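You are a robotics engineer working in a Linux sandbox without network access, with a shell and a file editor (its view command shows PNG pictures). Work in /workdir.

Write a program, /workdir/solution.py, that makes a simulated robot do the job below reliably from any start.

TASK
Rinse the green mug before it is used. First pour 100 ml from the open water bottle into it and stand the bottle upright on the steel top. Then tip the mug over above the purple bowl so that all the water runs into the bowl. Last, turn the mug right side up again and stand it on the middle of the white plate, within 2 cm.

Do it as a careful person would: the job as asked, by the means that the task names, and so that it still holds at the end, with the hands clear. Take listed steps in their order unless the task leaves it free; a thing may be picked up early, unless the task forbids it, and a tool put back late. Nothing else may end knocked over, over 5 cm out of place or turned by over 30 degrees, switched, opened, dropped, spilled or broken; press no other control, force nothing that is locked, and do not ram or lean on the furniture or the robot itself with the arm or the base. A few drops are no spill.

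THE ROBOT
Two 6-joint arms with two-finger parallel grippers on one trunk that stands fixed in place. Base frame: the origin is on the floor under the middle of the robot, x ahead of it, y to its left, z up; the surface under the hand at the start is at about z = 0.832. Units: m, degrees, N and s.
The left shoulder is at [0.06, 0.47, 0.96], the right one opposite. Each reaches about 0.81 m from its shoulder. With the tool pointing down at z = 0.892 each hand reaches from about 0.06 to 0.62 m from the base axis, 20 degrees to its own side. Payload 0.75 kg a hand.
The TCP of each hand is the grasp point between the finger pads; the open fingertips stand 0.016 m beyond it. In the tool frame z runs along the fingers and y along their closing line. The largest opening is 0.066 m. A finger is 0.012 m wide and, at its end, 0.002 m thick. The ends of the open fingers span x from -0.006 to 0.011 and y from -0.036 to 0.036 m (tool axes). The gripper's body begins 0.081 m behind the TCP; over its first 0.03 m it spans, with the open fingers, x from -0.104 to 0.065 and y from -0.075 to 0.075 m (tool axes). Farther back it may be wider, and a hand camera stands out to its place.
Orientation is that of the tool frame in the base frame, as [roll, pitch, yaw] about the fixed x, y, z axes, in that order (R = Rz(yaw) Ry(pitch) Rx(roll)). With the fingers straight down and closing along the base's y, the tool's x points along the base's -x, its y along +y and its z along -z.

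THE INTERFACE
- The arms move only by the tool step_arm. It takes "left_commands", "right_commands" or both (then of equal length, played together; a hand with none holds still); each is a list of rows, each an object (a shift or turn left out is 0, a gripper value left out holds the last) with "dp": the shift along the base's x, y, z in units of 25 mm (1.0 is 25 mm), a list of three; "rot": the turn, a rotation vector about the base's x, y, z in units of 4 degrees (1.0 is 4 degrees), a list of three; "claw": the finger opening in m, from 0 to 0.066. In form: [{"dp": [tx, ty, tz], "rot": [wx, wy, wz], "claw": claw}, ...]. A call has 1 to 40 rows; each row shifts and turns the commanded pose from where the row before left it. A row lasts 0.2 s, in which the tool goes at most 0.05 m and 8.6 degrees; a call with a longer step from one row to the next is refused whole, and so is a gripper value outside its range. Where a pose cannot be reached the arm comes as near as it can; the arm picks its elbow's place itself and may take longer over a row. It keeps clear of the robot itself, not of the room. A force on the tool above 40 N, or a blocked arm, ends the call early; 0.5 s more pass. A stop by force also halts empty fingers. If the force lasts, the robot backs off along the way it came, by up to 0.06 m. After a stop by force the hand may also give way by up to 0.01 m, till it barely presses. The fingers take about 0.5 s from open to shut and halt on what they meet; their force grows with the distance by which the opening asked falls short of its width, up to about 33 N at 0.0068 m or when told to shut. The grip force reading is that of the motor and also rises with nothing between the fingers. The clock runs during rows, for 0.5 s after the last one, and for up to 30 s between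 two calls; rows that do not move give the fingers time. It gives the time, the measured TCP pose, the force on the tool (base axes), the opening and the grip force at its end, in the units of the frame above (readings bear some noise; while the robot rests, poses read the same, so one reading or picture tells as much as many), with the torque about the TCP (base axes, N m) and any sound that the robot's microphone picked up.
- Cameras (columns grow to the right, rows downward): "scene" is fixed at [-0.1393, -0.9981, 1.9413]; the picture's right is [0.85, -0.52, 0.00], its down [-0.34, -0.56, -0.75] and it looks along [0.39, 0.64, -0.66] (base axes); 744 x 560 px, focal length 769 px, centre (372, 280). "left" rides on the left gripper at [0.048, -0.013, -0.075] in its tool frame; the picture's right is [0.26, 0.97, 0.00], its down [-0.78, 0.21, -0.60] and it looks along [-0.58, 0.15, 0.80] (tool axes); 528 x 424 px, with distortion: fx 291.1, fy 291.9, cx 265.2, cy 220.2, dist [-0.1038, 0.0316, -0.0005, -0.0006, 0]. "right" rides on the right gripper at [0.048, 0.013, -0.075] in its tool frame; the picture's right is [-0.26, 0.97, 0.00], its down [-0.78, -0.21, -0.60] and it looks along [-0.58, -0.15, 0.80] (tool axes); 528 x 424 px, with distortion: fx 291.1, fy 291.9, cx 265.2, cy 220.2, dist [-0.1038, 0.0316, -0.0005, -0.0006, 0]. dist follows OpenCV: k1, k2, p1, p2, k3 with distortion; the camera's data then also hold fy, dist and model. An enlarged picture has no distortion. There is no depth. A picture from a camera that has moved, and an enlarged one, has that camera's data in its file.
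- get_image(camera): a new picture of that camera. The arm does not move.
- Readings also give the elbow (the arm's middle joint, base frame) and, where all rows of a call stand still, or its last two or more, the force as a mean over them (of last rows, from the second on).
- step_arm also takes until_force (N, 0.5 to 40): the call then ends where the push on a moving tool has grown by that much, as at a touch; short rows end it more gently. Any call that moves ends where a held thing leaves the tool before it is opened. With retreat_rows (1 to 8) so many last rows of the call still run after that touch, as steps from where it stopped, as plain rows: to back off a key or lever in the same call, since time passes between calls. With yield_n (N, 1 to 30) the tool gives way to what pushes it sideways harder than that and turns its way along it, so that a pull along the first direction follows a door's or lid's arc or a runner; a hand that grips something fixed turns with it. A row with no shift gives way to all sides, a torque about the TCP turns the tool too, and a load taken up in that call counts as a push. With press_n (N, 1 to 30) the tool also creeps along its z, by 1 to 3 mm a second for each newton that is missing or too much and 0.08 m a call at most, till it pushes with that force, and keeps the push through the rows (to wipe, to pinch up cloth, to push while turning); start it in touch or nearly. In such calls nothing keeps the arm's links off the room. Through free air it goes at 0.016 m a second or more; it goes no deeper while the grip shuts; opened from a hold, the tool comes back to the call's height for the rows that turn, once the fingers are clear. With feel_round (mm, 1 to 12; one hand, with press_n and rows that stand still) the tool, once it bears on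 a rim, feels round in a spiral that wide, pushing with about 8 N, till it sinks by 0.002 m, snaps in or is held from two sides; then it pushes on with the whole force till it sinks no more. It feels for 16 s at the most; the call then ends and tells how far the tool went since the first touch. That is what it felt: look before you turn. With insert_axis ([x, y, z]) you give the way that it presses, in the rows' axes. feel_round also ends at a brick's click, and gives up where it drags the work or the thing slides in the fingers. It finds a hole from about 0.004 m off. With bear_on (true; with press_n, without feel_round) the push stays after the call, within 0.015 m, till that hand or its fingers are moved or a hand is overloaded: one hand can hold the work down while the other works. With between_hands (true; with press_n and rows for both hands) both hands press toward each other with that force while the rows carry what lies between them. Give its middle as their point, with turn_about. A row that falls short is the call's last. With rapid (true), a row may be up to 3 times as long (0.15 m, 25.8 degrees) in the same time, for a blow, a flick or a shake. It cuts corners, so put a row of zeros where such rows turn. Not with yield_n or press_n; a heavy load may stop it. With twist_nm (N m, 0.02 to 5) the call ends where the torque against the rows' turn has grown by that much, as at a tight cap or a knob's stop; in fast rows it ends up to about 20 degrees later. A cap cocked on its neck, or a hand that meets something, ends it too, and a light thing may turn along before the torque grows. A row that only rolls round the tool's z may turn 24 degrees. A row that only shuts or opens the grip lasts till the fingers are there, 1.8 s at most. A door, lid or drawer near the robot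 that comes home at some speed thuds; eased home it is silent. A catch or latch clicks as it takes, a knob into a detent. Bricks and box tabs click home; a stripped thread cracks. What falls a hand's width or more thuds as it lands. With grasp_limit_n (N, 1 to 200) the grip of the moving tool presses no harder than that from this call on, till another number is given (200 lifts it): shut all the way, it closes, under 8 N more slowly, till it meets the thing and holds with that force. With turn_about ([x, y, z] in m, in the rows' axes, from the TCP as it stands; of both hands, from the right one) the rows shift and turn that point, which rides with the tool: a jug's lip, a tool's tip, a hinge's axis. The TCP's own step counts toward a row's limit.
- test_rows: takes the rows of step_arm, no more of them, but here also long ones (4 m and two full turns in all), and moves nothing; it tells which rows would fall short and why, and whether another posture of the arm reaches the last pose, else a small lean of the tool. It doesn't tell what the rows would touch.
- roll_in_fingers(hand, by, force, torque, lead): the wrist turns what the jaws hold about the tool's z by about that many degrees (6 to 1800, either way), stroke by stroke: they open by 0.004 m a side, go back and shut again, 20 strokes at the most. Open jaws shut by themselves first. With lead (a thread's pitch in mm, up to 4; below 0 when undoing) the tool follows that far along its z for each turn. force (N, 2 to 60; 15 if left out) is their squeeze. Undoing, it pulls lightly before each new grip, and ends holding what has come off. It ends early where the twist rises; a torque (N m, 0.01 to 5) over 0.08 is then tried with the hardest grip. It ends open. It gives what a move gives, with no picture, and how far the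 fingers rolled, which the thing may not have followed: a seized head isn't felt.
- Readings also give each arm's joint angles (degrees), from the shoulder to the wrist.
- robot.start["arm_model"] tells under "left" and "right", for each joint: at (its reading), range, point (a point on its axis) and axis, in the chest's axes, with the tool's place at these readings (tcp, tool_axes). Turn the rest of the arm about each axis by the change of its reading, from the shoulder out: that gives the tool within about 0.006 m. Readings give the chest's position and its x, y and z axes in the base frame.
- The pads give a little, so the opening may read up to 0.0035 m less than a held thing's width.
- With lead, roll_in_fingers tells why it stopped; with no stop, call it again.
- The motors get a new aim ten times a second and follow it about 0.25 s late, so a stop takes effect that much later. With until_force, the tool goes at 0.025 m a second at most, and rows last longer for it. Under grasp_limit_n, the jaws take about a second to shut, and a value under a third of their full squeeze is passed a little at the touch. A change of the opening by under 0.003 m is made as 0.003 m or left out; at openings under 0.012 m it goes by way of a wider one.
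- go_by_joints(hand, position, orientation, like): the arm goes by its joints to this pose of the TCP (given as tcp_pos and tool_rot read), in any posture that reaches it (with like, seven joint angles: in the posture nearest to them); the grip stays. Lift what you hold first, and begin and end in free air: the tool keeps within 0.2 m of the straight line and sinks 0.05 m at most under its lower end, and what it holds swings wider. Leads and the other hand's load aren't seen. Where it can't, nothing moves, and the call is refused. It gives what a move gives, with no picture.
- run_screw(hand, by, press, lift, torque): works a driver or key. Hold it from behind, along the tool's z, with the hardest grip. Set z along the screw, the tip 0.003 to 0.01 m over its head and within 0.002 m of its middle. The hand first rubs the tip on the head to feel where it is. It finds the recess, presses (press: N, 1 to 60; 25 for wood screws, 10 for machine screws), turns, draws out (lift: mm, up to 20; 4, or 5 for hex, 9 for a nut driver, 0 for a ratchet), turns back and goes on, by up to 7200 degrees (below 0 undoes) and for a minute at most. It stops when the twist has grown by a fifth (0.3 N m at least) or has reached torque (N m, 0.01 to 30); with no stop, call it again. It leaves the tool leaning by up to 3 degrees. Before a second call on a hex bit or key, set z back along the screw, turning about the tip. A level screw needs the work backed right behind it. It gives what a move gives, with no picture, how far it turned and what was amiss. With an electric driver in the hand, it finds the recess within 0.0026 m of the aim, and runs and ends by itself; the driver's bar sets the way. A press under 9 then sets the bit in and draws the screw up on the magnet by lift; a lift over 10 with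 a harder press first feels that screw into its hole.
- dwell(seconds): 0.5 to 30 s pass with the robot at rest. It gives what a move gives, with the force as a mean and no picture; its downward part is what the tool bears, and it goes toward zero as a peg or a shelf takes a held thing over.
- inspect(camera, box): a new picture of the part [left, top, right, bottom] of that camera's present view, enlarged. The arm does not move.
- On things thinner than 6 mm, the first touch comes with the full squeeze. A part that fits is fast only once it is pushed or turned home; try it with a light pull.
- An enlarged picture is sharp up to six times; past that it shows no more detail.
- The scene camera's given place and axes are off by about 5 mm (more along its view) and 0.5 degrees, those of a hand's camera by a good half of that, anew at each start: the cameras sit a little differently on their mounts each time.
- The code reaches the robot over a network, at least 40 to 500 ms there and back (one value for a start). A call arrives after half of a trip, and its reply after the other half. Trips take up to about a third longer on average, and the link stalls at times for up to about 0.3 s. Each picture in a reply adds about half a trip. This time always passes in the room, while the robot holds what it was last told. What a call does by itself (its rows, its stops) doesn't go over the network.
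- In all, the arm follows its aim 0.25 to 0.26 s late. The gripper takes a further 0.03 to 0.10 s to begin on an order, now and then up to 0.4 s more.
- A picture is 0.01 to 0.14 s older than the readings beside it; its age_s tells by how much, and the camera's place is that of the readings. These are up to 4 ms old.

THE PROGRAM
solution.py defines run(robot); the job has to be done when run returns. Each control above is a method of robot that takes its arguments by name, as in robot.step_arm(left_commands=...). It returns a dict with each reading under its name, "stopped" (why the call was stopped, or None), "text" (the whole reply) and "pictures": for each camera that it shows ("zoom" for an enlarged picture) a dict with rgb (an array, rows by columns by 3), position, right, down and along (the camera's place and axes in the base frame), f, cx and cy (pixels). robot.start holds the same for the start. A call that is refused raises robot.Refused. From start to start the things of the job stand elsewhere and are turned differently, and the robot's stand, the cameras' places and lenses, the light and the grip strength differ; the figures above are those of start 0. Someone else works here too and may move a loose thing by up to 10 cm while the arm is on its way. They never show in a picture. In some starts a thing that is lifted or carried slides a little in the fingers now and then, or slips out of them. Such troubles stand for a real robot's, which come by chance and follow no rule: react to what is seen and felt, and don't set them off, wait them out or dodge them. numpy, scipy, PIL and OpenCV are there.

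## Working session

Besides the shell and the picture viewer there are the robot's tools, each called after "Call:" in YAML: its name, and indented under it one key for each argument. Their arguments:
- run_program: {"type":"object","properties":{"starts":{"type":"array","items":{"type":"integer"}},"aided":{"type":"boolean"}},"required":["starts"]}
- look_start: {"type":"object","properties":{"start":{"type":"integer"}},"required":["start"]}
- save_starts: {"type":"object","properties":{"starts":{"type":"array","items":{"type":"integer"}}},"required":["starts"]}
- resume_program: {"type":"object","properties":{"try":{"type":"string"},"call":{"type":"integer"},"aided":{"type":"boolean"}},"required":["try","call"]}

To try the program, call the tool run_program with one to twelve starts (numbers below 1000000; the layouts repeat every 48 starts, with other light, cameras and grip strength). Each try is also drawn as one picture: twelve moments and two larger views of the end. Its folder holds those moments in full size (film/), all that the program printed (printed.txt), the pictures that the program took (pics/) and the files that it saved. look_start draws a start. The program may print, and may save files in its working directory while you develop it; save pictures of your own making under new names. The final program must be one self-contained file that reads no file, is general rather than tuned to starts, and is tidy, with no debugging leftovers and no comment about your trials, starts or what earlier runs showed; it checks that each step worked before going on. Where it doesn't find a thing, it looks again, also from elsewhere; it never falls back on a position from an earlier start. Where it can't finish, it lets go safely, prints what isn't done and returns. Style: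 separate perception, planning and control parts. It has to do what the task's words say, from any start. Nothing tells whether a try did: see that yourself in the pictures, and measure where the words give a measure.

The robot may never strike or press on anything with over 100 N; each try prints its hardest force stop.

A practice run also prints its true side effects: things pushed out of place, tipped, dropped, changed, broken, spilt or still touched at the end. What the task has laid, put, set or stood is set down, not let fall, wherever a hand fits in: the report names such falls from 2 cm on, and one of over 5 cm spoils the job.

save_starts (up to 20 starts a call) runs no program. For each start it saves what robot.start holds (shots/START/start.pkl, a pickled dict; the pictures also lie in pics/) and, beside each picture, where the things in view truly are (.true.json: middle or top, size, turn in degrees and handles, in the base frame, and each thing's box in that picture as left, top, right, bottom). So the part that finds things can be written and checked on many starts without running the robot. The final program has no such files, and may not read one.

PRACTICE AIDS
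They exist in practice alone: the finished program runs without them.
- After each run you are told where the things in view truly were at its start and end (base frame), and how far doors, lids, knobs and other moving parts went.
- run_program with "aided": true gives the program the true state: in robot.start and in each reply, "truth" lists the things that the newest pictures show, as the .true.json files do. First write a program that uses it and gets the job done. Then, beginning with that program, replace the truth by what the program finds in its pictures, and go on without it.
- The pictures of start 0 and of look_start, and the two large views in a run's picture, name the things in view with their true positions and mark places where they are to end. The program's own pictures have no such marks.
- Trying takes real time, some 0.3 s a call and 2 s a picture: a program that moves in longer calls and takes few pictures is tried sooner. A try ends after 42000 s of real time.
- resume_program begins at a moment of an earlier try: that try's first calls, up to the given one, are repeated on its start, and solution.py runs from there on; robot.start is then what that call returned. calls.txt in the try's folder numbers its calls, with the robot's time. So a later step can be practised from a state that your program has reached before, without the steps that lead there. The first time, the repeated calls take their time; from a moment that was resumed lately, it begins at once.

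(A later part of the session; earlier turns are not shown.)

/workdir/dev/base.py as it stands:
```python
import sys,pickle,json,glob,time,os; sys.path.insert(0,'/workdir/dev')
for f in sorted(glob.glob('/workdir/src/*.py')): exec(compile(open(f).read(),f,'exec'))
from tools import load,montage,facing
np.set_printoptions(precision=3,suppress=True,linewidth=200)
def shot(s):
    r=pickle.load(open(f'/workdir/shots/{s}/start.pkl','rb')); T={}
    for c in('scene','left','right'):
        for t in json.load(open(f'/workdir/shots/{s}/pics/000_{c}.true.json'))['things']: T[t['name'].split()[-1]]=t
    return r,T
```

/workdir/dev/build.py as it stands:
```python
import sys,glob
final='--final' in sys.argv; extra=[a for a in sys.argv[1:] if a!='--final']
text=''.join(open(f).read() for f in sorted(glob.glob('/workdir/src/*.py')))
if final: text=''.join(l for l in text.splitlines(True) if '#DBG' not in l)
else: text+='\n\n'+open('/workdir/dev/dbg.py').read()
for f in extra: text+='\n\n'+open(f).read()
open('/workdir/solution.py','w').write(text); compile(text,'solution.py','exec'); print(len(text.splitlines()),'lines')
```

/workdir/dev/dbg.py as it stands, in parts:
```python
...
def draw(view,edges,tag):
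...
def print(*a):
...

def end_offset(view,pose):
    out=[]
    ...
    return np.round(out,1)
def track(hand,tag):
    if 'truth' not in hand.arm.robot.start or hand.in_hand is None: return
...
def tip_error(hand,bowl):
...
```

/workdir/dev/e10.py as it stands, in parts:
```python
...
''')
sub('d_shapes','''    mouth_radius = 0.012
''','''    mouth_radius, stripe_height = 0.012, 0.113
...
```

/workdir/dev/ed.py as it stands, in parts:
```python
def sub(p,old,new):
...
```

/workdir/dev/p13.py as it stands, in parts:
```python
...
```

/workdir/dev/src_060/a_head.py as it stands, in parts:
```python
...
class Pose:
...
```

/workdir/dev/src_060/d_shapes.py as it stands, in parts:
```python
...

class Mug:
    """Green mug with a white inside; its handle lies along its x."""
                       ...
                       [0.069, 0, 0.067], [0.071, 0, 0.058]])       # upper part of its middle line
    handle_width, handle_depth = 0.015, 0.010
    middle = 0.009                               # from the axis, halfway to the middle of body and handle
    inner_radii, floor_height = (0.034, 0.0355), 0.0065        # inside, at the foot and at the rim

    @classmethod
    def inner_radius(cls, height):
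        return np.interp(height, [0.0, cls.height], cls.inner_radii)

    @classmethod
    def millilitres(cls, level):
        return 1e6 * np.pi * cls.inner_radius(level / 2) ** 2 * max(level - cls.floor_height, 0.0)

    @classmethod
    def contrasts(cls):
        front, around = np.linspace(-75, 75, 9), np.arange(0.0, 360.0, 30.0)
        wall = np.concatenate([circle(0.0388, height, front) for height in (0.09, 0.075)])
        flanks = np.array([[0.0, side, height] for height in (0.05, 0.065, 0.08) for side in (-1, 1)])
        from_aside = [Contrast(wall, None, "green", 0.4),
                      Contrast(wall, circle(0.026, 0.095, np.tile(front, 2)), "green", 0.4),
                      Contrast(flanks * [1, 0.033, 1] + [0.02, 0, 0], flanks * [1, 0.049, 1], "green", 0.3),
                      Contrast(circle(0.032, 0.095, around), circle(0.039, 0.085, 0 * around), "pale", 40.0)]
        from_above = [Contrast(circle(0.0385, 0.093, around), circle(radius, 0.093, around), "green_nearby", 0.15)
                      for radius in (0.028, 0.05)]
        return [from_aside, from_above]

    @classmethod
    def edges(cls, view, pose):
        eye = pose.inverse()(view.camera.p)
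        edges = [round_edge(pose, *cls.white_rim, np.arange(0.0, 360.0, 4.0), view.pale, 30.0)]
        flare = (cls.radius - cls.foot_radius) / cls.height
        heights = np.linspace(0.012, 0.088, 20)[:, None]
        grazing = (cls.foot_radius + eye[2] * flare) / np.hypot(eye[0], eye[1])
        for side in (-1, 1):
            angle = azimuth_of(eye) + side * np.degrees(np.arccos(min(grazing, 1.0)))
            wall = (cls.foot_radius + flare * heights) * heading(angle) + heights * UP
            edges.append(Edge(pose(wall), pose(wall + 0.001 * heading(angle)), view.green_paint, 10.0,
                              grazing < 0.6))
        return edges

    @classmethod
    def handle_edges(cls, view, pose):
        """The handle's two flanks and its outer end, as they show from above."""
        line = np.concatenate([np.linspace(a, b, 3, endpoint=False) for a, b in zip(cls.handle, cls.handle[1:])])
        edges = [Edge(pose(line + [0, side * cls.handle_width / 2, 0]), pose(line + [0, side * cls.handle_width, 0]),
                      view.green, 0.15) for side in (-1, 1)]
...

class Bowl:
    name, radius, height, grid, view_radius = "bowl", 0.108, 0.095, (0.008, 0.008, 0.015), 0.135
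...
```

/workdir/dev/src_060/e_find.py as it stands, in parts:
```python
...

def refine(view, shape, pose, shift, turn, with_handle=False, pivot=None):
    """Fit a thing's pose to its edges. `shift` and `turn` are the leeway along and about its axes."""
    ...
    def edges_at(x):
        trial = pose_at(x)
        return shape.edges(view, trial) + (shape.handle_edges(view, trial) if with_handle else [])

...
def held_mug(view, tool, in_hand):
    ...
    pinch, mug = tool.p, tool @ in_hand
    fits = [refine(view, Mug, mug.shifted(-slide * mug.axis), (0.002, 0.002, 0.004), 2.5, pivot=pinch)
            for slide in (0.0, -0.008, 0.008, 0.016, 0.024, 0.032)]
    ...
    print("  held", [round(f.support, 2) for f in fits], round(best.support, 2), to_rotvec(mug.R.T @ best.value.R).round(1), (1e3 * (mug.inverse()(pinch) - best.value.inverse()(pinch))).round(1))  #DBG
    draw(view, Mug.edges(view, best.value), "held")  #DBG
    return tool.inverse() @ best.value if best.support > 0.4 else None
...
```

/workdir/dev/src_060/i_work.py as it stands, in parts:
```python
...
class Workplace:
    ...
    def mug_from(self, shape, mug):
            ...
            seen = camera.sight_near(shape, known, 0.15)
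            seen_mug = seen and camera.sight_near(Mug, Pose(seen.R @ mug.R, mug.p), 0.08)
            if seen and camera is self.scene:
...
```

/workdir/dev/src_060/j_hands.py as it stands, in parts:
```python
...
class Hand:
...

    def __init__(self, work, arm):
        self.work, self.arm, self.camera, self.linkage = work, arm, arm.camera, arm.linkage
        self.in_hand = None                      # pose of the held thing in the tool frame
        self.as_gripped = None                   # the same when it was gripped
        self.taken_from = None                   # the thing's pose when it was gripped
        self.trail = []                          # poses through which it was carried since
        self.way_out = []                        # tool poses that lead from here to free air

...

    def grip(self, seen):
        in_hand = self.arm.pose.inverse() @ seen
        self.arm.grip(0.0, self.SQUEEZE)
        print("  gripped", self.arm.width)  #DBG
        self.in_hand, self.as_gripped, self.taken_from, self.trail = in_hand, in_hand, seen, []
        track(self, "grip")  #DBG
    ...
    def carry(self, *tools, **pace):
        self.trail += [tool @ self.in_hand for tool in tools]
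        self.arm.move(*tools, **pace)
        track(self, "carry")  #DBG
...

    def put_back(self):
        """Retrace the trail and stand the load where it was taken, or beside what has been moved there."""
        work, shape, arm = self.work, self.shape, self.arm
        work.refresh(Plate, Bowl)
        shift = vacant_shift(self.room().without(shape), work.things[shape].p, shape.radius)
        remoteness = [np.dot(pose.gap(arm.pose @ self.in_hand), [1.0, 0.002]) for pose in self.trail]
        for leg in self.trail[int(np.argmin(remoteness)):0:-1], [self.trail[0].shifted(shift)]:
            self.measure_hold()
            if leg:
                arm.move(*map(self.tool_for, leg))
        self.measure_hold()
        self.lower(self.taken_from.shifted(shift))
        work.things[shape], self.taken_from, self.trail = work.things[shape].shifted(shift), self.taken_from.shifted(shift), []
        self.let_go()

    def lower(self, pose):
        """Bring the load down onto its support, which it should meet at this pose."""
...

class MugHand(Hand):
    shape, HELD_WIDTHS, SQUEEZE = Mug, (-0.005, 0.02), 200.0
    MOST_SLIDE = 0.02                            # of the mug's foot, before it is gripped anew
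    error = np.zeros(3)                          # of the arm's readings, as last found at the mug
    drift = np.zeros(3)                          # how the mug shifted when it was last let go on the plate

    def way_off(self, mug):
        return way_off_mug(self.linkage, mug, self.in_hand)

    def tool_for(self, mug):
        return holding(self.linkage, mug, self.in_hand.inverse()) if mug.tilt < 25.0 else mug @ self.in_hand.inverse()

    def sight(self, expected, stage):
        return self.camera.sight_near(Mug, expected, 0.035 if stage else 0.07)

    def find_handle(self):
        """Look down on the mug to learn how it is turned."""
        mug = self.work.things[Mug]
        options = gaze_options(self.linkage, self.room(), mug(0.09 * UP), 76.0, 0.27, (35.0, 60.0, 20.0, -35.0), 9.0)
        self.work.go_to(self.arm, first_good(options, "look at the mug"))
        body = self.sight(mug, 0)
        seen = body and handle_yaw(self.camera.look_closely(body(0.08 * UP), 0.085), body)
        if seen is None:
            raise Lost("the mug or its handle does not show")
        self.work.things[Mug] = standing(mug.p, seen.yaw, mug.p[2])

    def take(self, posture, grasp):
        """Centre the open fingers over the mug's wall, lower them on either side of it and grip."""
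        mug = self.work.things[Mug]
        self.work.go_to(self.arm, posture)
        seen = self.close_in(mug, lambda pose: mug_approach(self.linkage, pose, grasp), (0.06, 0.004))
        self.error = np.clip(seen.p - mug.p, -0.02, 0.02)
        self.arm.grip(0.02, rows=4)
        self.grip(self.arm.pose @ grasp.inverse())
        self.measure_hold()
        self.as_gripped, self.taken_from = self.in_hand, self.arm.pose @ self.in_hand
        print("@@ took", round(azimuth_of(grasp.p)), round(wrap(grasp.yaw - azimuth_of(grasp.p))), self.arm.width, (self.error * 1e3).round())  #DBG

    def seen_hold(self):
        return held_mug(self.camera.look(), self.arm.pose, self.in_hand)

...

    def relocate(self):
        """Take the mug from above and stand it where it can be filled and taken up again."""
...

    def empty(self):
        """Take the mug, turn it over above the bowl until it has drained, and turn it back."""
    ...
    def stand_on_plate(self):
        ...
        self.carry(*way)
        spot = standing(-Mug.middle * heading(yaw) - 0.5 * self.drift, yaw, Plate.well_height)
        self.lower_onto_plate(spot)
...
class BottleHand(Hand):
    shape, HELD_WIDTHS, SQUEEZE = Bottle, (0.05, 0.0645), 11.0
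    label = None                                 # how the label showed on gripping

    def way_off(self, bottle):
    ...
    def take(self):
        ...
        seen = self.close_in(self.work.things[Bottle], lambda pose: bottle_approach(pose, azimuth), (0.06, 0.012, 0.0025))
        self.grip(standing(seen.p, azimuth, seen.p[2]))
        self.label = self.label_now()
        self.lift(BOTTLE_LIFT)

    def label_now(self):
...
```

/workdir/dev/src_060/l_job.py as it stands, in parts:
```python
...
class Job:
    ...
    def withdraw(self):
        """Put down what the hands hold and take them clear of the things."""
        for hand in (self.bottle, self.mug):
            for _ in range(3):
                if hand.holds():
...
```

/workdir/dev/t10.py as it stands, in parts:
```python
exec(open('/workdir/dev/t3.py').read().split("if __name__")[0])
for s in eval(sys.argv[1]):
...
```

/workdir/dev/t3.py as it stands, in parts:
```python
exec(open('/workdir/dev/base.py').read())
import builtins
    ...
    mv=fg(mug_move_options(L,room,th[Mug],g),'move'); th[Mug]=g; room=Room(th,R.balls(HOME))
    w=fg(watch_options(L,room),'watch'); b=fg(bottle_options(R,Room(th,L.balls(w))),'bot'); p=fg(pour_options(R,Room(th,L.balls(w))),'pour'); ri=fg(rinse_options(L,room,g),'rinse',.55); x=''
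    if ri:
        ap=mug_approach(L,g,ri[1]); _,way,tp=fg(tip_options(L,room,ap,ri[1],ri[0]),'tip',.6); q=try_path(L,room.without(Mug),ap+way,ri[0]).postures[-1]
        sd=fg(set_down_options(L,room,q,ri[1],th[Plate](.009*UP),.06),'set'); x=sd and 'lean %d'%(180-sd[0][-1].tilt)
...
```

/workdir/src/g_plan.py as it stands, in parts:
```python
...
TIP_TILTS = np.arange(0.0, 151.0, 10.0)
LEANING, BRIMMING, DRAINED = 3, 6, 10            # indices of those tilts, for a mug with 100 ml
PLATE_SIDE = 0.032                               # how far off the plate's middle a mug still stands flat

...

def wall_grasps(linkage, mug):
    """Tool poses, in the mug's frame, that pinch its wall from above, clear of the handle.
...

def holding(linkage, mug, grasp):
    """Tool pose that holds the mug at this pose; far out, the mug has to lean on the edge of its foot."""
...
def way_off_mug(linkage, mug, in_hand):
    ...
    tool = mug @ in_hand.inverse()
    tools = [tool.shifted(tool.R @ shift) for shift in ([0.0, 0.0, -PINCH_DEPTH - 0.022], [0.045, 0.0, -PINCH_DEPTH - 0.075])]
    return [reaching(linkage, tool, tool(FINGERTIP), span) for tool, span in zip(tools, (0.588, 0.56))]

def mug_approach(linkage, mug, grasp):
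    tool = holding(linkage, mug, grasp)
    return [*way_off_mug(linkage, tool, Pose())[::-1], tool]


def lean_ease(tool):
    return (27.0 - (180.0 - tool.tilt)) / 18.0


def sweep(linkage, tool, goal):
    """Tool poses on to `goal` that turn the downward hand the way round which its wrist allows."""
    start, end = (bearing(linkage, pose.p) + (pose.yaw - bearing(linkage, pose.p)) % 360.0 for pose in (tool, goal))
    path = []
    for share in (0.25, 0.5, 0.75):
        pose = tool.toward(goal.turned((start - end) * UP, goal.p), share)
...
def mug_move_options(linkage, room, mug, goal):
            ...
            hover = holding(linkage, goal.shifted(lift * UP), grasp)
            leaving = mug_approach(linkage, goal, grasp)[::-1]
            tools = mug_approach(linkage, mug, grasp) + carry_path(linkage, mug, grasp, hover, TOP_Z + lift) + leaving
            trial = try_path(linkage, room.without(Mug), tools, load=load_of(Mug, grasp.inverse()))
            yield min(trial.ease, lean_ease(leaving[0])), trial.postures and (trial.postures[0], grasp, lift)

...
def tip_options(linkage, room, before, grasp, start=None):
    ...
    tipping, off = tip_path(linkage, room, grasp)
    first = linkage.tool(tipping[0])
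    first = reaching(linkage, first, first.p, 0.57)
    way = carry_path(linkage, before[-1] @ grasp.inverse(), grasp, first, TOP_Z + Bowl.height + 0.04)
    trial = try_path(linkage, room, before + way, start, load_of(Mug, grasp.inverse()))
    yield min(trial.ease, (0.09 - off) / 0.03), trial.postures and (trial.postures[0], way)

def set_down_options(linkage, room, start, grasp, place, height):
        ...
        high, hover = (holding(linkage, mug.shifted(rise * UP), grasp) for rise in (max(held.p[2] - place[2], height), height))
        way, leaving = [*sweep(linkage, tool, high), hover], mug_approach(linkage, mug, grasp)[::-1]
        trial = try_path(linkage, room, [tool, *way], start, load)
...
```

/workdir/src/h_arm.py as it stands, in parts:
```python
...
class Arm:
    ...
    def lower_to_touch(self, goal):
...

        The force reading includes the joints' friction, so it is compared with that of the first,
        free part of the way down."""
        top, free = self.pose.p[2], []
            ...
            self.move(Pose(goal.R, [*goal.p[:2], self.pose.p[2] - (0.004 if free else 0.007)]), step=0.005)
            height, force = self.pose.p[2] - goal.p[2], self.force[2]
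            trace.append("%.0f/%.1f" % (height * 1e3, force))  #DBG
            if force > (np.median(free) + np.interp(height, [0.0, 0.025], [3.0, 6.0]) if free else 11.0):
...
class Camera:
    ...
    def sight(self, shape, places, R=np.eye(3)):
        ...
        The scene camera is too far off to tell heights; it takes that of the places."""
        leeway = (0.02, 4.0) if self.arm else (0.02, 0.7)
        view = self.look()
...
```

```bash
cd /workdir; cat > /tmp/e3.py <<'EOF'
import sys; sys.path.insert(0,'dev')
from ed import *
between('d_shapes','''    @classmethod
    def edges(cls, view, pose):
        eye = pose.inverse()(view.camera.p)
        edges = [round_edge(pose, *cls.white_rim''','class Bowl:','''    @classmethod
    def flanks(cls, view, pose):
        eye = pose.inverse()(view.camera.p)
        flare = (cls.radius - cls.foot_radius) / cls.height
        heights = np.linspace(0.012, 0.088, 20)[:, None]
        grazing = (cls.foot_radius + eye[2] * flare) / np.hypot(eye[0], eye[1])
        for side in (-1, 1):
            angle = azimuth_of(eye) + side * np.degrees(np.arccos(min(grazing, 1.0)))
            wall = (cls.foot_radius + flare * heights) * heading(angle) + heights * UP
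            yield Edge(pose(wall), pose(wall + 0.001 * heading(angle)), view.green_paint, 10.0, grazing < 0.6)

    @classmethod
    def edges(cls, view, pose):
        return [round_edge(pose, *cls.white_rim, np.arange(0.0, 360.0, 4.0), view.pale, 30.0), *cls.flanks(view, pose)]


class MugBody(Mug):
    """The mug known by its green outside alone, for when a hand hides and shades its mouth."""
    view_radius, least_support, lean = 0.1, 0.45, 4.0

    @classmethod
    def contrasts(cls):
        front = np.linspace(-60, 60, 9)
        foot = Contrast(circle(0.037, 0.014, front), circle(0.043, -0.008, front), "green", 0.3)
        return [[*super().contrasts()[0][:3], foot]]

    @classmethod
    def edges(cls, view, pose):
        near = azimuth_of(pose.inverse()(view.camera.p)) + np.linspace(-75, 75, 30)
        return [round_edge(pose, *cls.white_rim, near, view.green, 0.2, (-0.001, 0.0)),
                round_edge(pose, cls.foot_radius - 0.001, 0.001, near, view.green_paint, 10.0), *cls.flanks(view, pose)]


class MugRim(Mug):
    """The mug as the hand that holds it sees it."""

    @classmethod
    def edges(cls, view, pose):
        ahead = azimuth_of(-view.camera.R[:, 1] @ pose.R) + np.linspace(-100, 100, 80)
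        return [round_edge(pose, *cls.white_rim, ahead, view.green, 0.12, (-0.001, 0.0))]


''')
sub('d_shapes','''    handle_width, handle_depth = 0.015, 0.010
''','')
sub('d_shapes','class Mug:','''class Shape:
    lean = 0.7                                   # how far it may be tilted from the pose at which it is sought


class Mug(Shape):''')
for n in ('Bowl','Plate','Lid','Bottle'): sub('d_shapes',f'class {n}:',f'class {n}(Shape):')
sub('e_find','shift, turn, with_handle=False, pivot=None','shift, turn, pivot=None')
sub('e_find','''        trial = pose_at(x)
        return shape.edges(view, trial) + (shape.handle_edges(view, trial) if with_handle else [])''','''        return shape.edges(view, pose_at(x))''')
sub('e_find','refine(view, Mug, mug.shifted(-slide','refine(view, MugRim, mug.shifted(-slide')
sub('e_find','draw(view, Mug.edges(view, best.value), "held")','draw(view, MugRim.edges(view, best.value), "held")')
sub('h_arm','leeway = (0.02, 4.0) if self.arm else (0.02, 0.7)','leeway = (0.02, 4.0 if self.arm else shape.lean)')
sub('i_work','camera.sight_near(Mug, Pose(seen.R','camera.sight_near(MugBody, Pose(seen.R')
EOF
python3 /tmp/e3.py; cat dev/tools.py | head -20; cat > dev/t11.py <<'EOF'
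exec(open('/workdir/dev/base.py').read())
ims=[]
for run in sys.argv[2:]:
    fs=sorted(glob.glob(f'runs/{run}/pics/*.png')); n=0
    for a,b in zip(fs,fs[1:]):
        if 'zoom' not in b or not('right' in a or 'scene' in a): continue
        z=View(load(b))
        if (z.green>.3).mean()<.12 or (z.smooth.max(2)<45).mean()<.08: continue
        n+=1
        if n%2==0 or n>9: continue
        v=View(load(a)); ray=z.camera.axis if 0 else unit(z.camera.R@np.r_[(z.size/2-z.centre)/z.focal,1])
        best=None
        for h in(.85,.90,.95):
            c=z.camera.p+ray*(h+.085-z.camera.p[2])/ray[2]-.085*UP
            for g in candidates(v,MugBody,c+lattice([-.06,-.06,0],[.06,.06,0],Mug.grid))[:1]:
                f=refine(z,MugBody,g,.02,4.)
                if best is None or f.support>best[0].support: best=(f,g)
        if not best: print(b,'none'); continue
        f,g=best; print(b[5:],round(g.score,2),round(f.support,2),f.value.p,round(f.value.tilt),(f.spread[:3]*1e3).round(1),[round(float(np.median(edge_offsets(z,e,4)[2])),1) for e in MugBody.edges(z,f.value)])
        im=np.ascontiguousarray(z.rgb[:,:,::-1].astype(np.uint8))
        for e in MugBody.edges(z,f.value):
            for u in z.project(e.points): cv2.circle(im,(int(u[0]),int(u[1])),2,(0,0,255),-1)
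        ims.append(cv2.resize(im,(372,290)))
cv2.imwrite(sys.argv[1],montage(ims,4,1))
EOF
python3 dev/t11.py /tmp/m119.png 058_start19 058_start23 058_start21
```

```text
import json,cv2,numpy as np,sys
sys.path.insert(0,'/workdir/dev')
from lib0 import project
from mont import montage
def load(f):
    c=json.load(open(f[:-4]+'.json')); c={k:(np.array(v) if isinstance(v,list) else v) for k,v in c.items()}
    c['rgb']=cv2.imread(f)[:,:,::-1].copy(); return c
def facing(c,foot,hw=0.05,z0=-0.02,z1=0.23,res=0.00025):
    foot=np.array(foot,float); d=foot-c['position']; d[2]=0; d/=np.linalg.norm(d); s=np.array([d[1],-d[0],0])
    U,Z=np.meshgrid(np.arange(-hw,hw,res),np.arange(z1,z0,-res))
    P=foot+U[...,None]*s+Z[...,None]*np.array([0,0,1.]); uv=project(c,P.reshape(-1,3)).reshape(*U.shape,2).astype(np.float32)
    im=cv2.remap(c['rgb'][:,:,::-1].copy(),uv[...,0]-.5,uv[...,1]-.5,cv2.INTER_CUBIC)
    for z in np.arange(0,z1,0.01):
        v=int((z1-z)/res); cv2.line(im,(0,v),(25,v),(0,0,255),1); cv2.line(im,(im.shape[1]-25,v),(im.shape[1],v),(0,0,255),1);cv2.putText(im,'%d'%round(z*1000),(2,v-2),0,0.4,(0,255,255),1)
    for u in np.arange(-hw,hw,0.01):
        for z in np.arange(0,z1,0.01): cv2.circle(im,(int(round((u+hw)/res)),int((z1-z)/res)),1,(0,0,255),-1)
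    return im
058_start19/pics/122_zoom.png 0.92 0.93 [0.462 0.235 0.973] 1 [0.7 2.3 0.6] [-0.1, -0.2, 0.4, 0.8]
058_start23/pics/004_zoom.png 0.48 0.73 [0.314 0.247 0.858] 0 [1.3 2.  3.5] [0.1, 0.4, 0.5, 0.1]
058_start23/pics/063_zoom.png 0.64 0.69 [ 0.351 -0.002  0.934] 3 [1.  3.  2.9] [0.0, 0.4, -0.1, -0.3]
058_start21/pics/003_zoom.png 0.73 0.7 [0.261 0.295 0.844] 2 [4.6 2.5 2.4] [-0.4, -0.2, 0.2, 0.1]
058_start21/pics/090_zoom.png 0.68 0.72 [0.513 0.322 0.971] 2 [0.4 1.9 1.6] [0.0, -0.2, 0.5, 0.0]
058_start21/pics/105_zoom.png 0.81 0.9 [0.533 0.342 0.948] 2 [0.3 1.4 1.2] [0.0, 0.1, -0.0, 0.0]
058_start21/pics/120_zoom.png 0.65 0.64 [0.503 0.316 0.974] 2 [0.5 2.8 2.3] [0.0, 0.0, -0.5, 0.1]
058_start21/pics/284_zoom.png 0.6 0.68 [0.506 0.325 0.97 ] 2 [0.6 3.3 2.7] [0.0, 0.0, -0.6, 0.0]
```

View /tmp/m119.png

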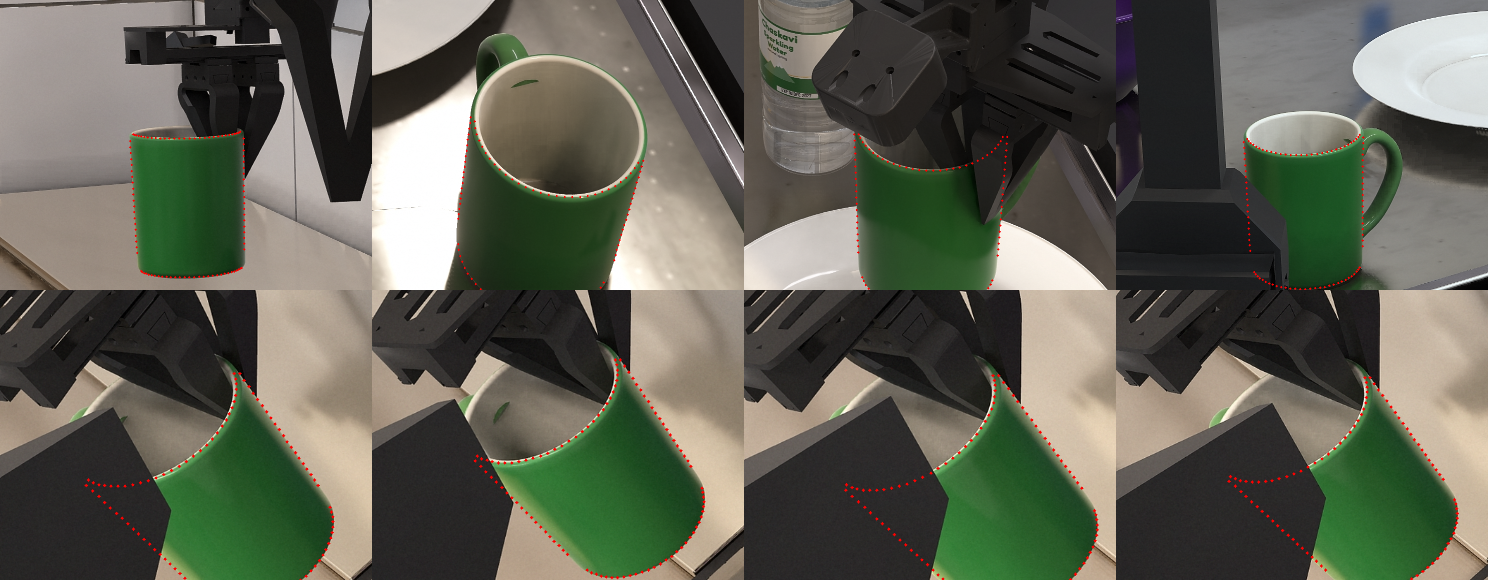

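```bash
cd /workdir; cat > /tmp/e4.py <<'EOF'
import sys; sys.path.insert(0,'dev')
from ed import *
sub('g_plan','LEANING, BRIMMING, DRAINED = 3, 6, 10            # indices of those tilts, for a mug with 100 ml','LEANING, BRIMMING = 3, 6                         # indices: a safe tilt, and that at which 100 ml reach the lip')
between('g_plan','def mug_approach(','def sweep(','''def mug_approach(linkage, mug, grasp):
    tool = mug @ grasp
    return [*way_off_mug(linkage, mug, grasp.inverse())[::-1], reaching(linkage, tool, tool(-0.013 * UP))]


def mug_leaving(linkage, mug, grasp):
    return [holding(linkage, mug, grasp), *way_off_mug(linkage, mug, grasp.inverse())]


def lean_ease(tool):
    return (tool.tilt - 135.0) / 36.0


''')
sub('g_plan','leaving = mug_approach(linkage, goal, grasp)[::-1]','leaving = mug_leaving(linkage, goal, grasp)')
sub('g_plan','yield min(trial.ease, lean_ease(leaving[0])), trial.postures and (trial.postures[0], grasp, lift)','yield min(trial.ease, lean_ease(tools[2]), lean_ease(leaving[0])), trial.postures and (trial.postures[0], grasp, lift)')
sub('g_plan','hover], mug_approach(linkage, mug, grasp)[::-1]','hover], mug_leaving(linkage, mug, grasp)')
sub('g_plan','def wall_grasps(','''def overhead_options(linkage, room):
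    """Postures from which a hand's camera looks down on the mug, as steeply as the arm reaches."""
    for elevation in (76.0, 64.0, 52.0):
        yield from gaze_options(linkage, room, room.things[Mug](0.09 * UP), elevation, 0.27, (35.0, 60.0, 20.0, -35.0, 0.0), 9.0)


def wall_grasps(''')
sub('h_arm','''        The force reading includes the joints' friction, so it is compared with that of the first,
        free part of the way down."""''','''        The force reading includes the joints' friction. So only its part across the arm counts, which
        the shoulder feels, and that is compared with the first, free part of the way down."""''')
sub('h_arm','''            height, force = self.pose.p[2] - goal.p[2], self.force[2]
            trace.append("%.0f/%.1f" % (height * 1e3, force))  #DBG''','''            along = unit(self.linkage.chain(self.joints)[1] - self.linkage.shoulder)
            height, force = self.pose.p[2] - goal.p[2], self.force @ unit(UP - along[2] * along)
            trace.append("%.0f/%.1f(%.0f)" % (height * 1e3, force, self.force @ along))  #DBG''')
sub('j_hands','''        self.trail = []                          # poses through which it was carried since
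''','')
sub('j_hands','self.in_hand, self.as_gripped, self.taken_from, self.trail = in_hand, in_hand, seen, []','self.in_hand, self.as_gripped, self.taken_from = in_hand, in_hand, seen')
sub('j_hands','''    def grip(self, seen):
        in_hand = self.arm.pose.inverse() @ seen
''','''    def grip(self, seen, in_hand):
''')
sub('j_hands','''        self.trail += [tool @ self.in_hand for tool in tools]
''','')
between('j_hands','    def put_back(self):','    def lower(self, pose):','''    def put_back(self):
        """Stand the load where it was taken, or beside what has been moved there."""
        self.work.refresh(Plate, Bowl)
        known = self.work.things[self.shape]
        others = self.room().without(self.shape, Plate if known.p[2] > TOP_Z else None)
        shift = vacant_shift(others, known.p, self.shape.radius)
        pose = self.bring_back(shift)
        self.measure_hold()
        self.lower(pose)
        self.work.things[self.shape], self.taken_from = standing(known.p + shift, pose.yaw, known.p[2]), pose
        self.let_go()

''')
between('j_hands','class MugHand(Hand):','    def seen_hold(self):\n        return held_mug','''class MugHand(Hand):
    shape, HELD_WIDTHS, SQUEEZE = Mug, (0.0015, 0.02), 200.0
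    MOST_SLIDE = 0.02                            # of the mug's foot, before it is gripped anew

    def __init__(self, work, arm):
        super().__init__(work, arm)
        self.error = np.zeros(3)                 # of the arm's readings, as last found at the mug
        self.drift = np.zeros(3)                 # how the mug shifted when it was last let go on the plate
        self.tipping = []                        # postures through which the mug is being turned over

    def way_off(self, mug):
        return way_off_mug(self.linkage, levelled(mug, mug.p), self.in_hand)

    def tool_for(self, mug):
        return holding(self.linkage, mug, self.in_hand.inverse())

    def sight(self, expected, stage):
        return self.camera.sight_near(Mug, expected, 0.035 if stage else 0.07)

    def find_handle(self):
        """Look down on the mug to learn how it is turned."""
        mug = self.work.things[Mug]
        self.work.go_to(self.arm, first_good(overhead_options(self.linkage, self.room()), "look at the mug"))
        body = self.sight(mug, 0)
        seen = body and handle_yaw(self.camera.look_closely(body(0.08 * UP), 0.085), body)
        if seen is None:
            raise Lost("the mug or its handle does not show")
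        self.work.things[Mug] = standing(mug.p, seen.yaw, mug.p[2])

    def take(self, posture, grasp):
        """Centre the open fingers over the mug's wall, lower them on either side of it and grip."""
        mug = self.work.things[Mug]
        self.work.go_to(self.arm, posture)
        seen = self.close_in(mug, lambda pose: mug_approach(self.linkage, pose, grasp), (0.06, 0.004))
        self.error = np.clip(seen.p - mug.p, -0.02, 0.02)
        self.arm.grip(0.02, rows=4)
        self.grip(seen, grasp.inverse())
        self.measure_hold()
        self.as_gripped = self.in_hand
        print("@@ took", round(azimuth_of(grasp.p)), round(wrap(grasp.yaw - azimuth_of(grasp.p))), self.arm.width, (self.error * 1e3).round(), "lean", round(180 - self.arm.pose.tilt))  #DBG

''')
sub('j_hands','''    def relocate(self):''','''    def hover_over(self, place):
        """Bring the mug over this place. Gives the pose at which it can be stood there."""
        options = set_down_options(self.linkage, self.room(), self.arm.joints, self.in_hand.inverse(), place, 0.06)
        way, yaw = first_good(options, "set the mug down", ample=0.8, least=-1.0)
        self.carry(*way, step=0.015)
        return standing(place, yaw, place[2])

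    def bring_back(self, shift):
        self.turn_back()
        self.measure_hold()
        return self.hover_over(self.taken_from.p + shift)

    def relocate(self):''')
between('j_hands','    def empty(self):','        spot = standing(-Mug.middle','''    def turn_through(self, postures, pace):
        """Go through these postures, the mug's tilt changing by `pace` at each step."""
        self.arm.trace(joint_line(self.arm.joints, *postures, step=np.array([2.0, 1.5, 3.0, 6.0, pace, 7.0])))

    def turn_back(self):
        if self.tipping:
            nearest = np.argmin([abs(q[4] - self.arm.joints[4]) for q in self.tipping])
            self.turn_through(self.tipping[nearest::-1], 5.1)
            self.tipping = []
            self.arm.move(drawn_in(self.linkage, self.arm.pose))

    def lean_over_bowl(self, bowl):
        """Lean the mug towards the bowl, which is at about this pose, until both are seen in their places."""
        self.tipping, _ = tip_path(self.linkage, self.room().without(Mug).having(Bowl, bowl), self.in_hand.inverse())
        for _ in range(5):
            self.turn_through([self.tipping[LEANING]], 3.4)
            before, bowl = bowl, Pose(p=self.place_of(Bowl))
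            self.check_seat(self.MOST_SLIDE)
            self.tipping, off = tip_path(self.linkage, self.room().without(Mug).having(Bowl, bowl), self.in_hand.inverse())
            print("@@ bowl", ((bowl.p - before.p) * 1e3).round(), round(off, 3), tip_error(self, bowl))  #DBG
            if bowl.gap(before)[0] < 0.02 and off < MOST_OFF:
                return
        raise Lost("the mug does not come to its place over the bowl")

    def empty(self):
        """Take the mug, turn it over above the bowl until it has drained, and turn it back."""
        arm, things = self.arm, self.work.things
        self.work.refresh(Mug, Bowl)
        self.take(*first_good(rinse_options(self.linkage, self.room(), things[Mug]), "take the mug", ample=0.5, least=0.05))
        self.lift(0.04)
        self.check_seat(self.MOST_SLIDE)
        self.work.refresh(Bowl)
        bowl = things[Bowl].shifted(self.error)
        options = tip_options(self.linkage, self.room().having(Bowl, bowl), [arm.pose], self.in_hand.inverse(), arm.joints)
        self.carry(*first_good(options, "reach the bowl", least=-0.3)[1], step=0.015, turn=7.5)
        self.work.watch(Bowl)
        self.lean_over_bowl(bowl)
        self.turn_through(self.tipping[LEANING:BRIMMING], 2.6)
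        print("@@ brim", (arm.joints - self.tipping[BRIMMING - 1]).round(1), tip_error(self, bowl))  #DBG
        if self.measure_hold() > 0.012:
            raise Lost("the mug has slid in the fingers")
        self.turn_through(self.tipping[BRIMMING:], 1.5)
        arm.rest(1.5)
        tipped = arm.pose
        print("@@ tipped", (arm.joints - self.tipping[-1]).round(1), tip_error(self, bowl))  #DBG
        self.turn_back()
        self.measure_hold()
        if (tipped @ self.in_hand).tilt < 120.0:
            raise Trouble("the mug did not turn far enough")

    def stand_on_plate(self):
        """Bring the mug over the plate, stand it on the middle, let go and see where it stands."""
        things = self.work.things
        if self.in_hand is None:
            self.take(*first_good(mug_take_options(self.linkage, self.room(), things[Mug]), "take the mug", least=0.05))
            self.lift(0.06)
        self.work.refresh(Plate)
        self.work.watch(Plate)
        yaw = self.hover_over(things[Plate](Plate.well_height * UP) + self.error).yaw
''')
sub('j_hands','''    label = None                                 # how the label showed on gripping
''','''
    def __init__(self, work, arm):
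        super().__init__(work, arm)
        self.label = None                        # how the label showed on gripping
        self.trail = []                          # poses through which the bottle was carried since
''')
sub('j_hands','''        self.grip(standing(seen.p, azimuth, seen.p[2]))
        self.label = self.label_now()
        self.lift(BOTTLE_LIFT)
''','''        seen = standing(seen.p, azimuth, seen.p[2])
        self.grip(seen, self.arm.pose.inverse() @ seen)
        self.label, self.trail = self.label_now(), []
        self.lift(BOTTLE_LIFT)

    def carry(self, *tools, **pace):
        self.trail += [tool @ self.in_hand for tool in tools]
        super().carry(*tools, **pace)

    def bring_back(self, shift):
        """Retrace the trail, up to a shift at its start. Gives the pose at which to stand the bottle."""
        remoteness = [np.dot(pose.gap(self.arm.pose @ self.in_hand), [1.0, 0.002]) for pose in self.trail]
        for leg in self.trail[int(np.argmin(remoteness)):0:-1], [self.trail[0].shifted(shift)]:
            self.measure_hold()
            if leg:
                self.arm.move(*map(self.tool_for, leg))
        return self.taken_from.shifted(shift)

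    def put_back(self):
        super().put_back()
        self.trail = []
''')
sub('g_plan','''    first = linkage.tool(tipping[0])
    first = reaching(linkage, first, first.p, 0.57)
''','''    first = drawn_in(linkage, linkage.tool(tipping[0]))
''')
sub('g_plan','(0.09 - off) / 0.03)','(MOST_OFF + 0.01 - off) / 0.03)')
sub('g_plan','PLATE_SIDE = 0.032 ','MOST_OFF = 0.085                                 # how far from the bowl\'s middle the water may start to run\nPLATE_SIDE = 0.032 ')
sub('g_plan','def holding(','''def drawn_in(linkage, tool):
    """The tool pose, leant so that the arm is bent enough to swing freely."""
    return reaching(linkage, tool, tool(FINGERTIP), span=0.565)


def holding(''')
between('g_plan','    tools = [tool.shifted(tool.R @ shift) for shift in ([0.0, 0.0, -PINCH','def mug_approach(','''    above, aside = tool @ Pose(p=[0.0, 0.0, -PINCH_DEPTH - 0.022]), tool @ Pose(p=[0.045, 0.0, -PINCH_DEPTH - 0.075])
    return [reaching(linkage, above, above(FINGERTIP)), drawn_in(linkage, aside)]


''')
sub('l_job','''        for hand in (self.bottle, self.mug):
            for _ in range(3):''','''        self.attempt("turn the hand back", self.mug.turn_back)
        for hand in (self.bottle, self.mug):
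            for _ in range(3):''')
s=open('dev/dbg.py').read(); i=s.index('def end_offset'); j=s.index('def track'); open('dev/dbg.py','w').write(s[:i]+s[j:])
s=open('dev/t3.py').read().replace("_,way,tp=fg","_,way=fg").replace(",'rinse',.55)",",'rinse',.5)"); open('dev/t3.py','w').write(s)
EOF
python3 /tmp/e4.py && python3 dev/build.py dev/p13.py && (python3 dev/t3.py 'range(0,24)' > /tmp/a.txt & python3 dev/t3.py 'range(24,48)' > /tmp/b.txt; wait; cat /tmp/a.txt /tmp/b.txt)
```

```text
2171 lines
0 [0.281 0.113 0.832] 0.42 ('-68/-96', 0.065) -81/96 lean 32 set 0.16/4 2s
1 [0.284 0.155 0.832] 0.39 ('-81/96', 0.065) -81/96 lean 14 rinse 0.93/1 tip 0.93/1 set -0.05/4 1s
2 [0.403 0.063 0.841] 0.53 ('-81/96', 0.065) -81/96 lean 0 place 0.80/6 8s
3 [0.326 0.011 0.841] 0.53 ('-68/-96', 0.065) -116/96 lean 0 place 0.80/8 rinse 0.68/2 tip 0.68/1 8s
4 [ 0.407 -0.006  0.841] 0.59 ('-68/-96', 0.065) -81/96 lean 0 place 0.80/6 rinse 0.87/1 tip 0.87/1 3s
5 [ 0.367 -0.013  0.841] 0.57 ('-103/-96', 0.065) -116/96 lean 0 place 0.80/5 rinse 0.76/2 tip 0.76/1 6s
6 [0.334 0.125 0.832] 0.44 ('-81/96', 0.065) -81/96 lean 22 set 0.74/7 2s
7 [0.319 0.138 0.832] 0.42 ('-81/96', 0.065) -81/96 lean 11 2s
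8 [0.317 0.161 0.832] 0.4 ('-81/96', 0.065) -81/96 lean 15 place 0.84/9 set 0.93/7 9s
9 [0.334 0.127 0.832] 0.44 ('-81/96', 0.065) -81/96 lean 27 set 0.37/4 2s
10 [0.319 0.185 0.832] 0.39 ('-81/96', 0.065) -81/96 lean 2 place 0.84/6 bot 0.84/3 pour 0.85/5 4s
11 [0.342 0.03  0.841] 0.52 ('-68/-96', 0.065) -68/-96 lean 0 place 0.80/8 rinse 0.72/2 tip 0.72/1 7s
12 [ 0.409 -0.09   0.832] 0.66 ('-138/-96', 0.065) -116/96 lean 0 place 0.81/9 move 0.81/12 rinse 0.63/2 tip 0.63/1 9s
13 [0.374 0.006 0.841] 0.56 ('-68/-96', 0.065) -116/96 lean 0 place 0.80/4 5s
14 [0.287 0.152 0.832] 0.39 ('-68/-96', 0.065) -81/96 lean 6 rinse 0.89/1 tip 0.89/1 2s
15 [ 0.352 -0.023  0.841] 0.57 ('-103/-96', 0.065) -103/-96 lean 0 place 0.80/5 rinse 0.84/2 tip 0.84/1 4s
16 [0.29  0.183 0.832] 0.37 ('-81/96', 0.065) -81/96 lean 7 place 0.81/8 bot 0.81/3 set 0.60/5 5s
17 [0.289 0.146 0.832] 0.4 ('-81/96', 0.065) -81/96 lean 16 place 0.87/8 bot 0.87/6 set -0.03/4 9s
18 [0.534 0.017 0.832] 0.66 ('-81/96', 0.065) -81/96 lean 0 place 0.82/10 bot 0.90/3 rinse 0.86/1 5s
19 [0.319 0.161 0.832] 0.4 ('-81/96', 0.065) -81/96 lean 15 place 0.84/8 set 0.92/7 6s
20 [0.416 0.06  0.841] 0.54 ('-81/96', 0.065) -81/96 lean 0 place 0.80/3 4s
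21 [0.295 0.144 0.832] 0.4 ('-81/96', 0.065) -81/96 lean 10 1s
22 [0.403 0.076 0.841] 0.52 ('-81/96', 0.065) -81/96 lean 0 place 0.80/6 4s
23 [ 0.353 -0.02   0.841] 0.57 ('-103/-96', 0.065) -103/-96 lean 0 place 0.80/6 rinse 0.89/3 tip 0.89/1 6s
24 [0.319 0.144 0.832] 0.42 ('-81/96', 0.065) -81/96 lean 12 place 0.86/10 rinse 0.85/1 tip 0.85/1 set 0.92/7 5s
25 [ 0.37  -0.014  0.841] 0.58 ('-103/-96', 0.065) -116/96 lean 0 place 0.80/4 rinse 0.79/2 tip 0.79/1 6s
26 [0.407 0.012 0.841] 0.57 ('-81/96', 0.065) -81/96 lean 0 place 0.80/4 6s
27 [ 0.387 -0.025  0.841] 0.59 ('-116/96', 0.065) -116/96 lean 0 place 0.80/5 6s
28 [0.535 0.031 0.832] 0.65 ('-116/96', 0.065) -81/96 lean 0 place 0.92/9 rinse 0.94/1 9s
29 [0.319 0.166 0.832] 0.4 ('-81/96', 0.065) -81/96 lean 15 set 0.92/7 1s
30 [0.418 0.075 0.841] 0.53 ('-81/96', 0.065) -81/96 lean 0 place 0.80/3 4s
31 [0.368 0.029 0.841] 0.54 ('-68/-96', 0.065) -81/96 lean 0 place 0.80/5 rinse 0.58/1 tip 0.58/1 6s
32 [0.428 0.044 0.841] 0.56 ('-81/96', 0.065) -81/96 lean 0 place 0.80/6 3s
33 [0.319 0.143 0.832] 0.42 ('-81/96', 0.065) -81/96 lean 9 place 0.86/7 8s
34 [0.277 0.185 0.832] 0.36 ('-81/96', 0.065) -81/96 lean 6 place 0.92/8 set 0.25/4 6s
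35 [0.319 0.184 0.832] 0.39 ('-81/96', 0.065) -81/96 lean 9 place 0.87/9 bot 0.87/6 pour 0.87/5 5s
36 [0.276 0.15  0.832] 0.39 ('-81/96', 0.065) -81/96 lean 15 set -0.39/3 1s
37 [0.319 0.146 0.832] 0.41 ('-81/96', 0.065) -81/96 lean 20 set 0.78/7 2s
38 [0.378 0.047 0.841] 0.53 ('-81/96', 0.065) -81/96 lean 0 place 0.80/6 5s
39 [0.319 0.169 0.832] 0.4 ('-81/96', 0.065) -81/96 lean 4 place 0.85/8 3s
40 [0.286 0.174 0.832] 0.37 ('-81/96', 0.065) -81/96 lean 10 place 0.83/8 7s
41 [0.385 0.018 0.841] 0.56 ('-68/-96', 0.065) -81/96 lean 0 place 0.80/4 rinse 0.81/1 tip 0.81/1 6s
42 [0.3   0.185 0.832] 0.37 ('-81/96', 0.065) -81/96 lean 8 place 0.85/7 bot 0.85/6 set 0.86/5 8s
43 [0.309 0.17  0.832] 0.39 ('-81/96', 0.065) -81/96 lean 3 place 0.90/8 7s
44 [0.402 0.024 0.841] 0.56 ('-81/96', 0.065) -81/96 lean 0 place 0.80/3 4s
45 [0.298 0.185 0.832] 0.37 ('-81/96', 0.065) -81/96 lean 10 place 0.92/7 5s
46 [0.402 0.045 0.841] 0.55 ('-81/96', 0.065) -81/96 lean 0 place 0.80/4 7s
47 [0.319 0.129 0.832] 0.43 ('-81/96', 0.065) -81/96 lean 19 set 0.79/7 1s
```

```bash
cd /workdir; cat > /tmp/s.py <<'EOF'
exec(open('/workdir/dev/t3.py').read().split("if __name__")[0])
HOME=np.array([60.1,24.5,33,0,123,60.1])
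for s in (0,1,17,36,34,9,16):
    th=things_of(s); m=standing([.3,.15],-157); g=next(wall_grasps(L,m)); room=Room(th).without(Mug)
    q=L.postures(drawn_in(L,L.tool(tip_path(L,room,g)[0][0])))[0]
    log.clear(); w=fg(witness_options(R,Room(th,L.balls(q)),th[Plate](.065*UP)),'wit')
    for name,rm in (('home',Room(th,R.balls(HOME))),('wit',Room(th,R.balls(w))),('none',Room(th)),('nobottle',Room(th).without(Bottle))):
        fg(set_down_options(L,rm,q,g,th[Plate](.009*UP),.06),name)
    print(s,log,round(level_distance(th[Plate].p,th[Bottle].p),3),R.tool(w).p)
EOF
python3 /tmp/s.py
```

```text
0 ['wit 2.41/1', 'home 0.16/4', 'wit 0.78/7', 'none 0.78/7', 'nobottle 0.78/7'] 0.3 [ 0.287 -0.287  1.18 ]
1 ['wit 2.06/1', 'home -0.05/4', 'wit 1.07/1', 'none 1.07/1', 'nobottle 1.07/1'] 0.22 [ 0.268 -0.228  1.18 ]
17 ['wit 2.10/1', 'home -0.03/4', 'wit 1.10/1', 'none 1.10/1', 'nobottle 1.10/1'] 0.216 [ 0.27  -0.235  1.18 ]
36 ['wit 2.22/1', 'home -0.39/3', 'wit 1.08/1', 'none 1.08/1', 'nobottle 1.08/1'] 0.253 [ 0.26  -0.239  1.18 ]
34 ['wit 1.80/1', 'home 0.25/4', 'wit 1.10/1', 'none 1.10/1', 'nobottle 1.10/1'] 0.221 [ 0.269 -0.194  1.18 ]
9 ['wit 2.18/1', 'home 0.37/4', 'wit 0.93/7', 'none 0.93/7', 'nobottle 0.93/7'] 0.302 [ 0.292 -0.265  1.18 ]
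16 ['wit 1.75/1', 'home 0.60/5', 'wit 1.11/1', 'none 1.11/1', 'nobottle 1.11/1'] 0.329 [ 0.279 -0.193  1.18 ]
```

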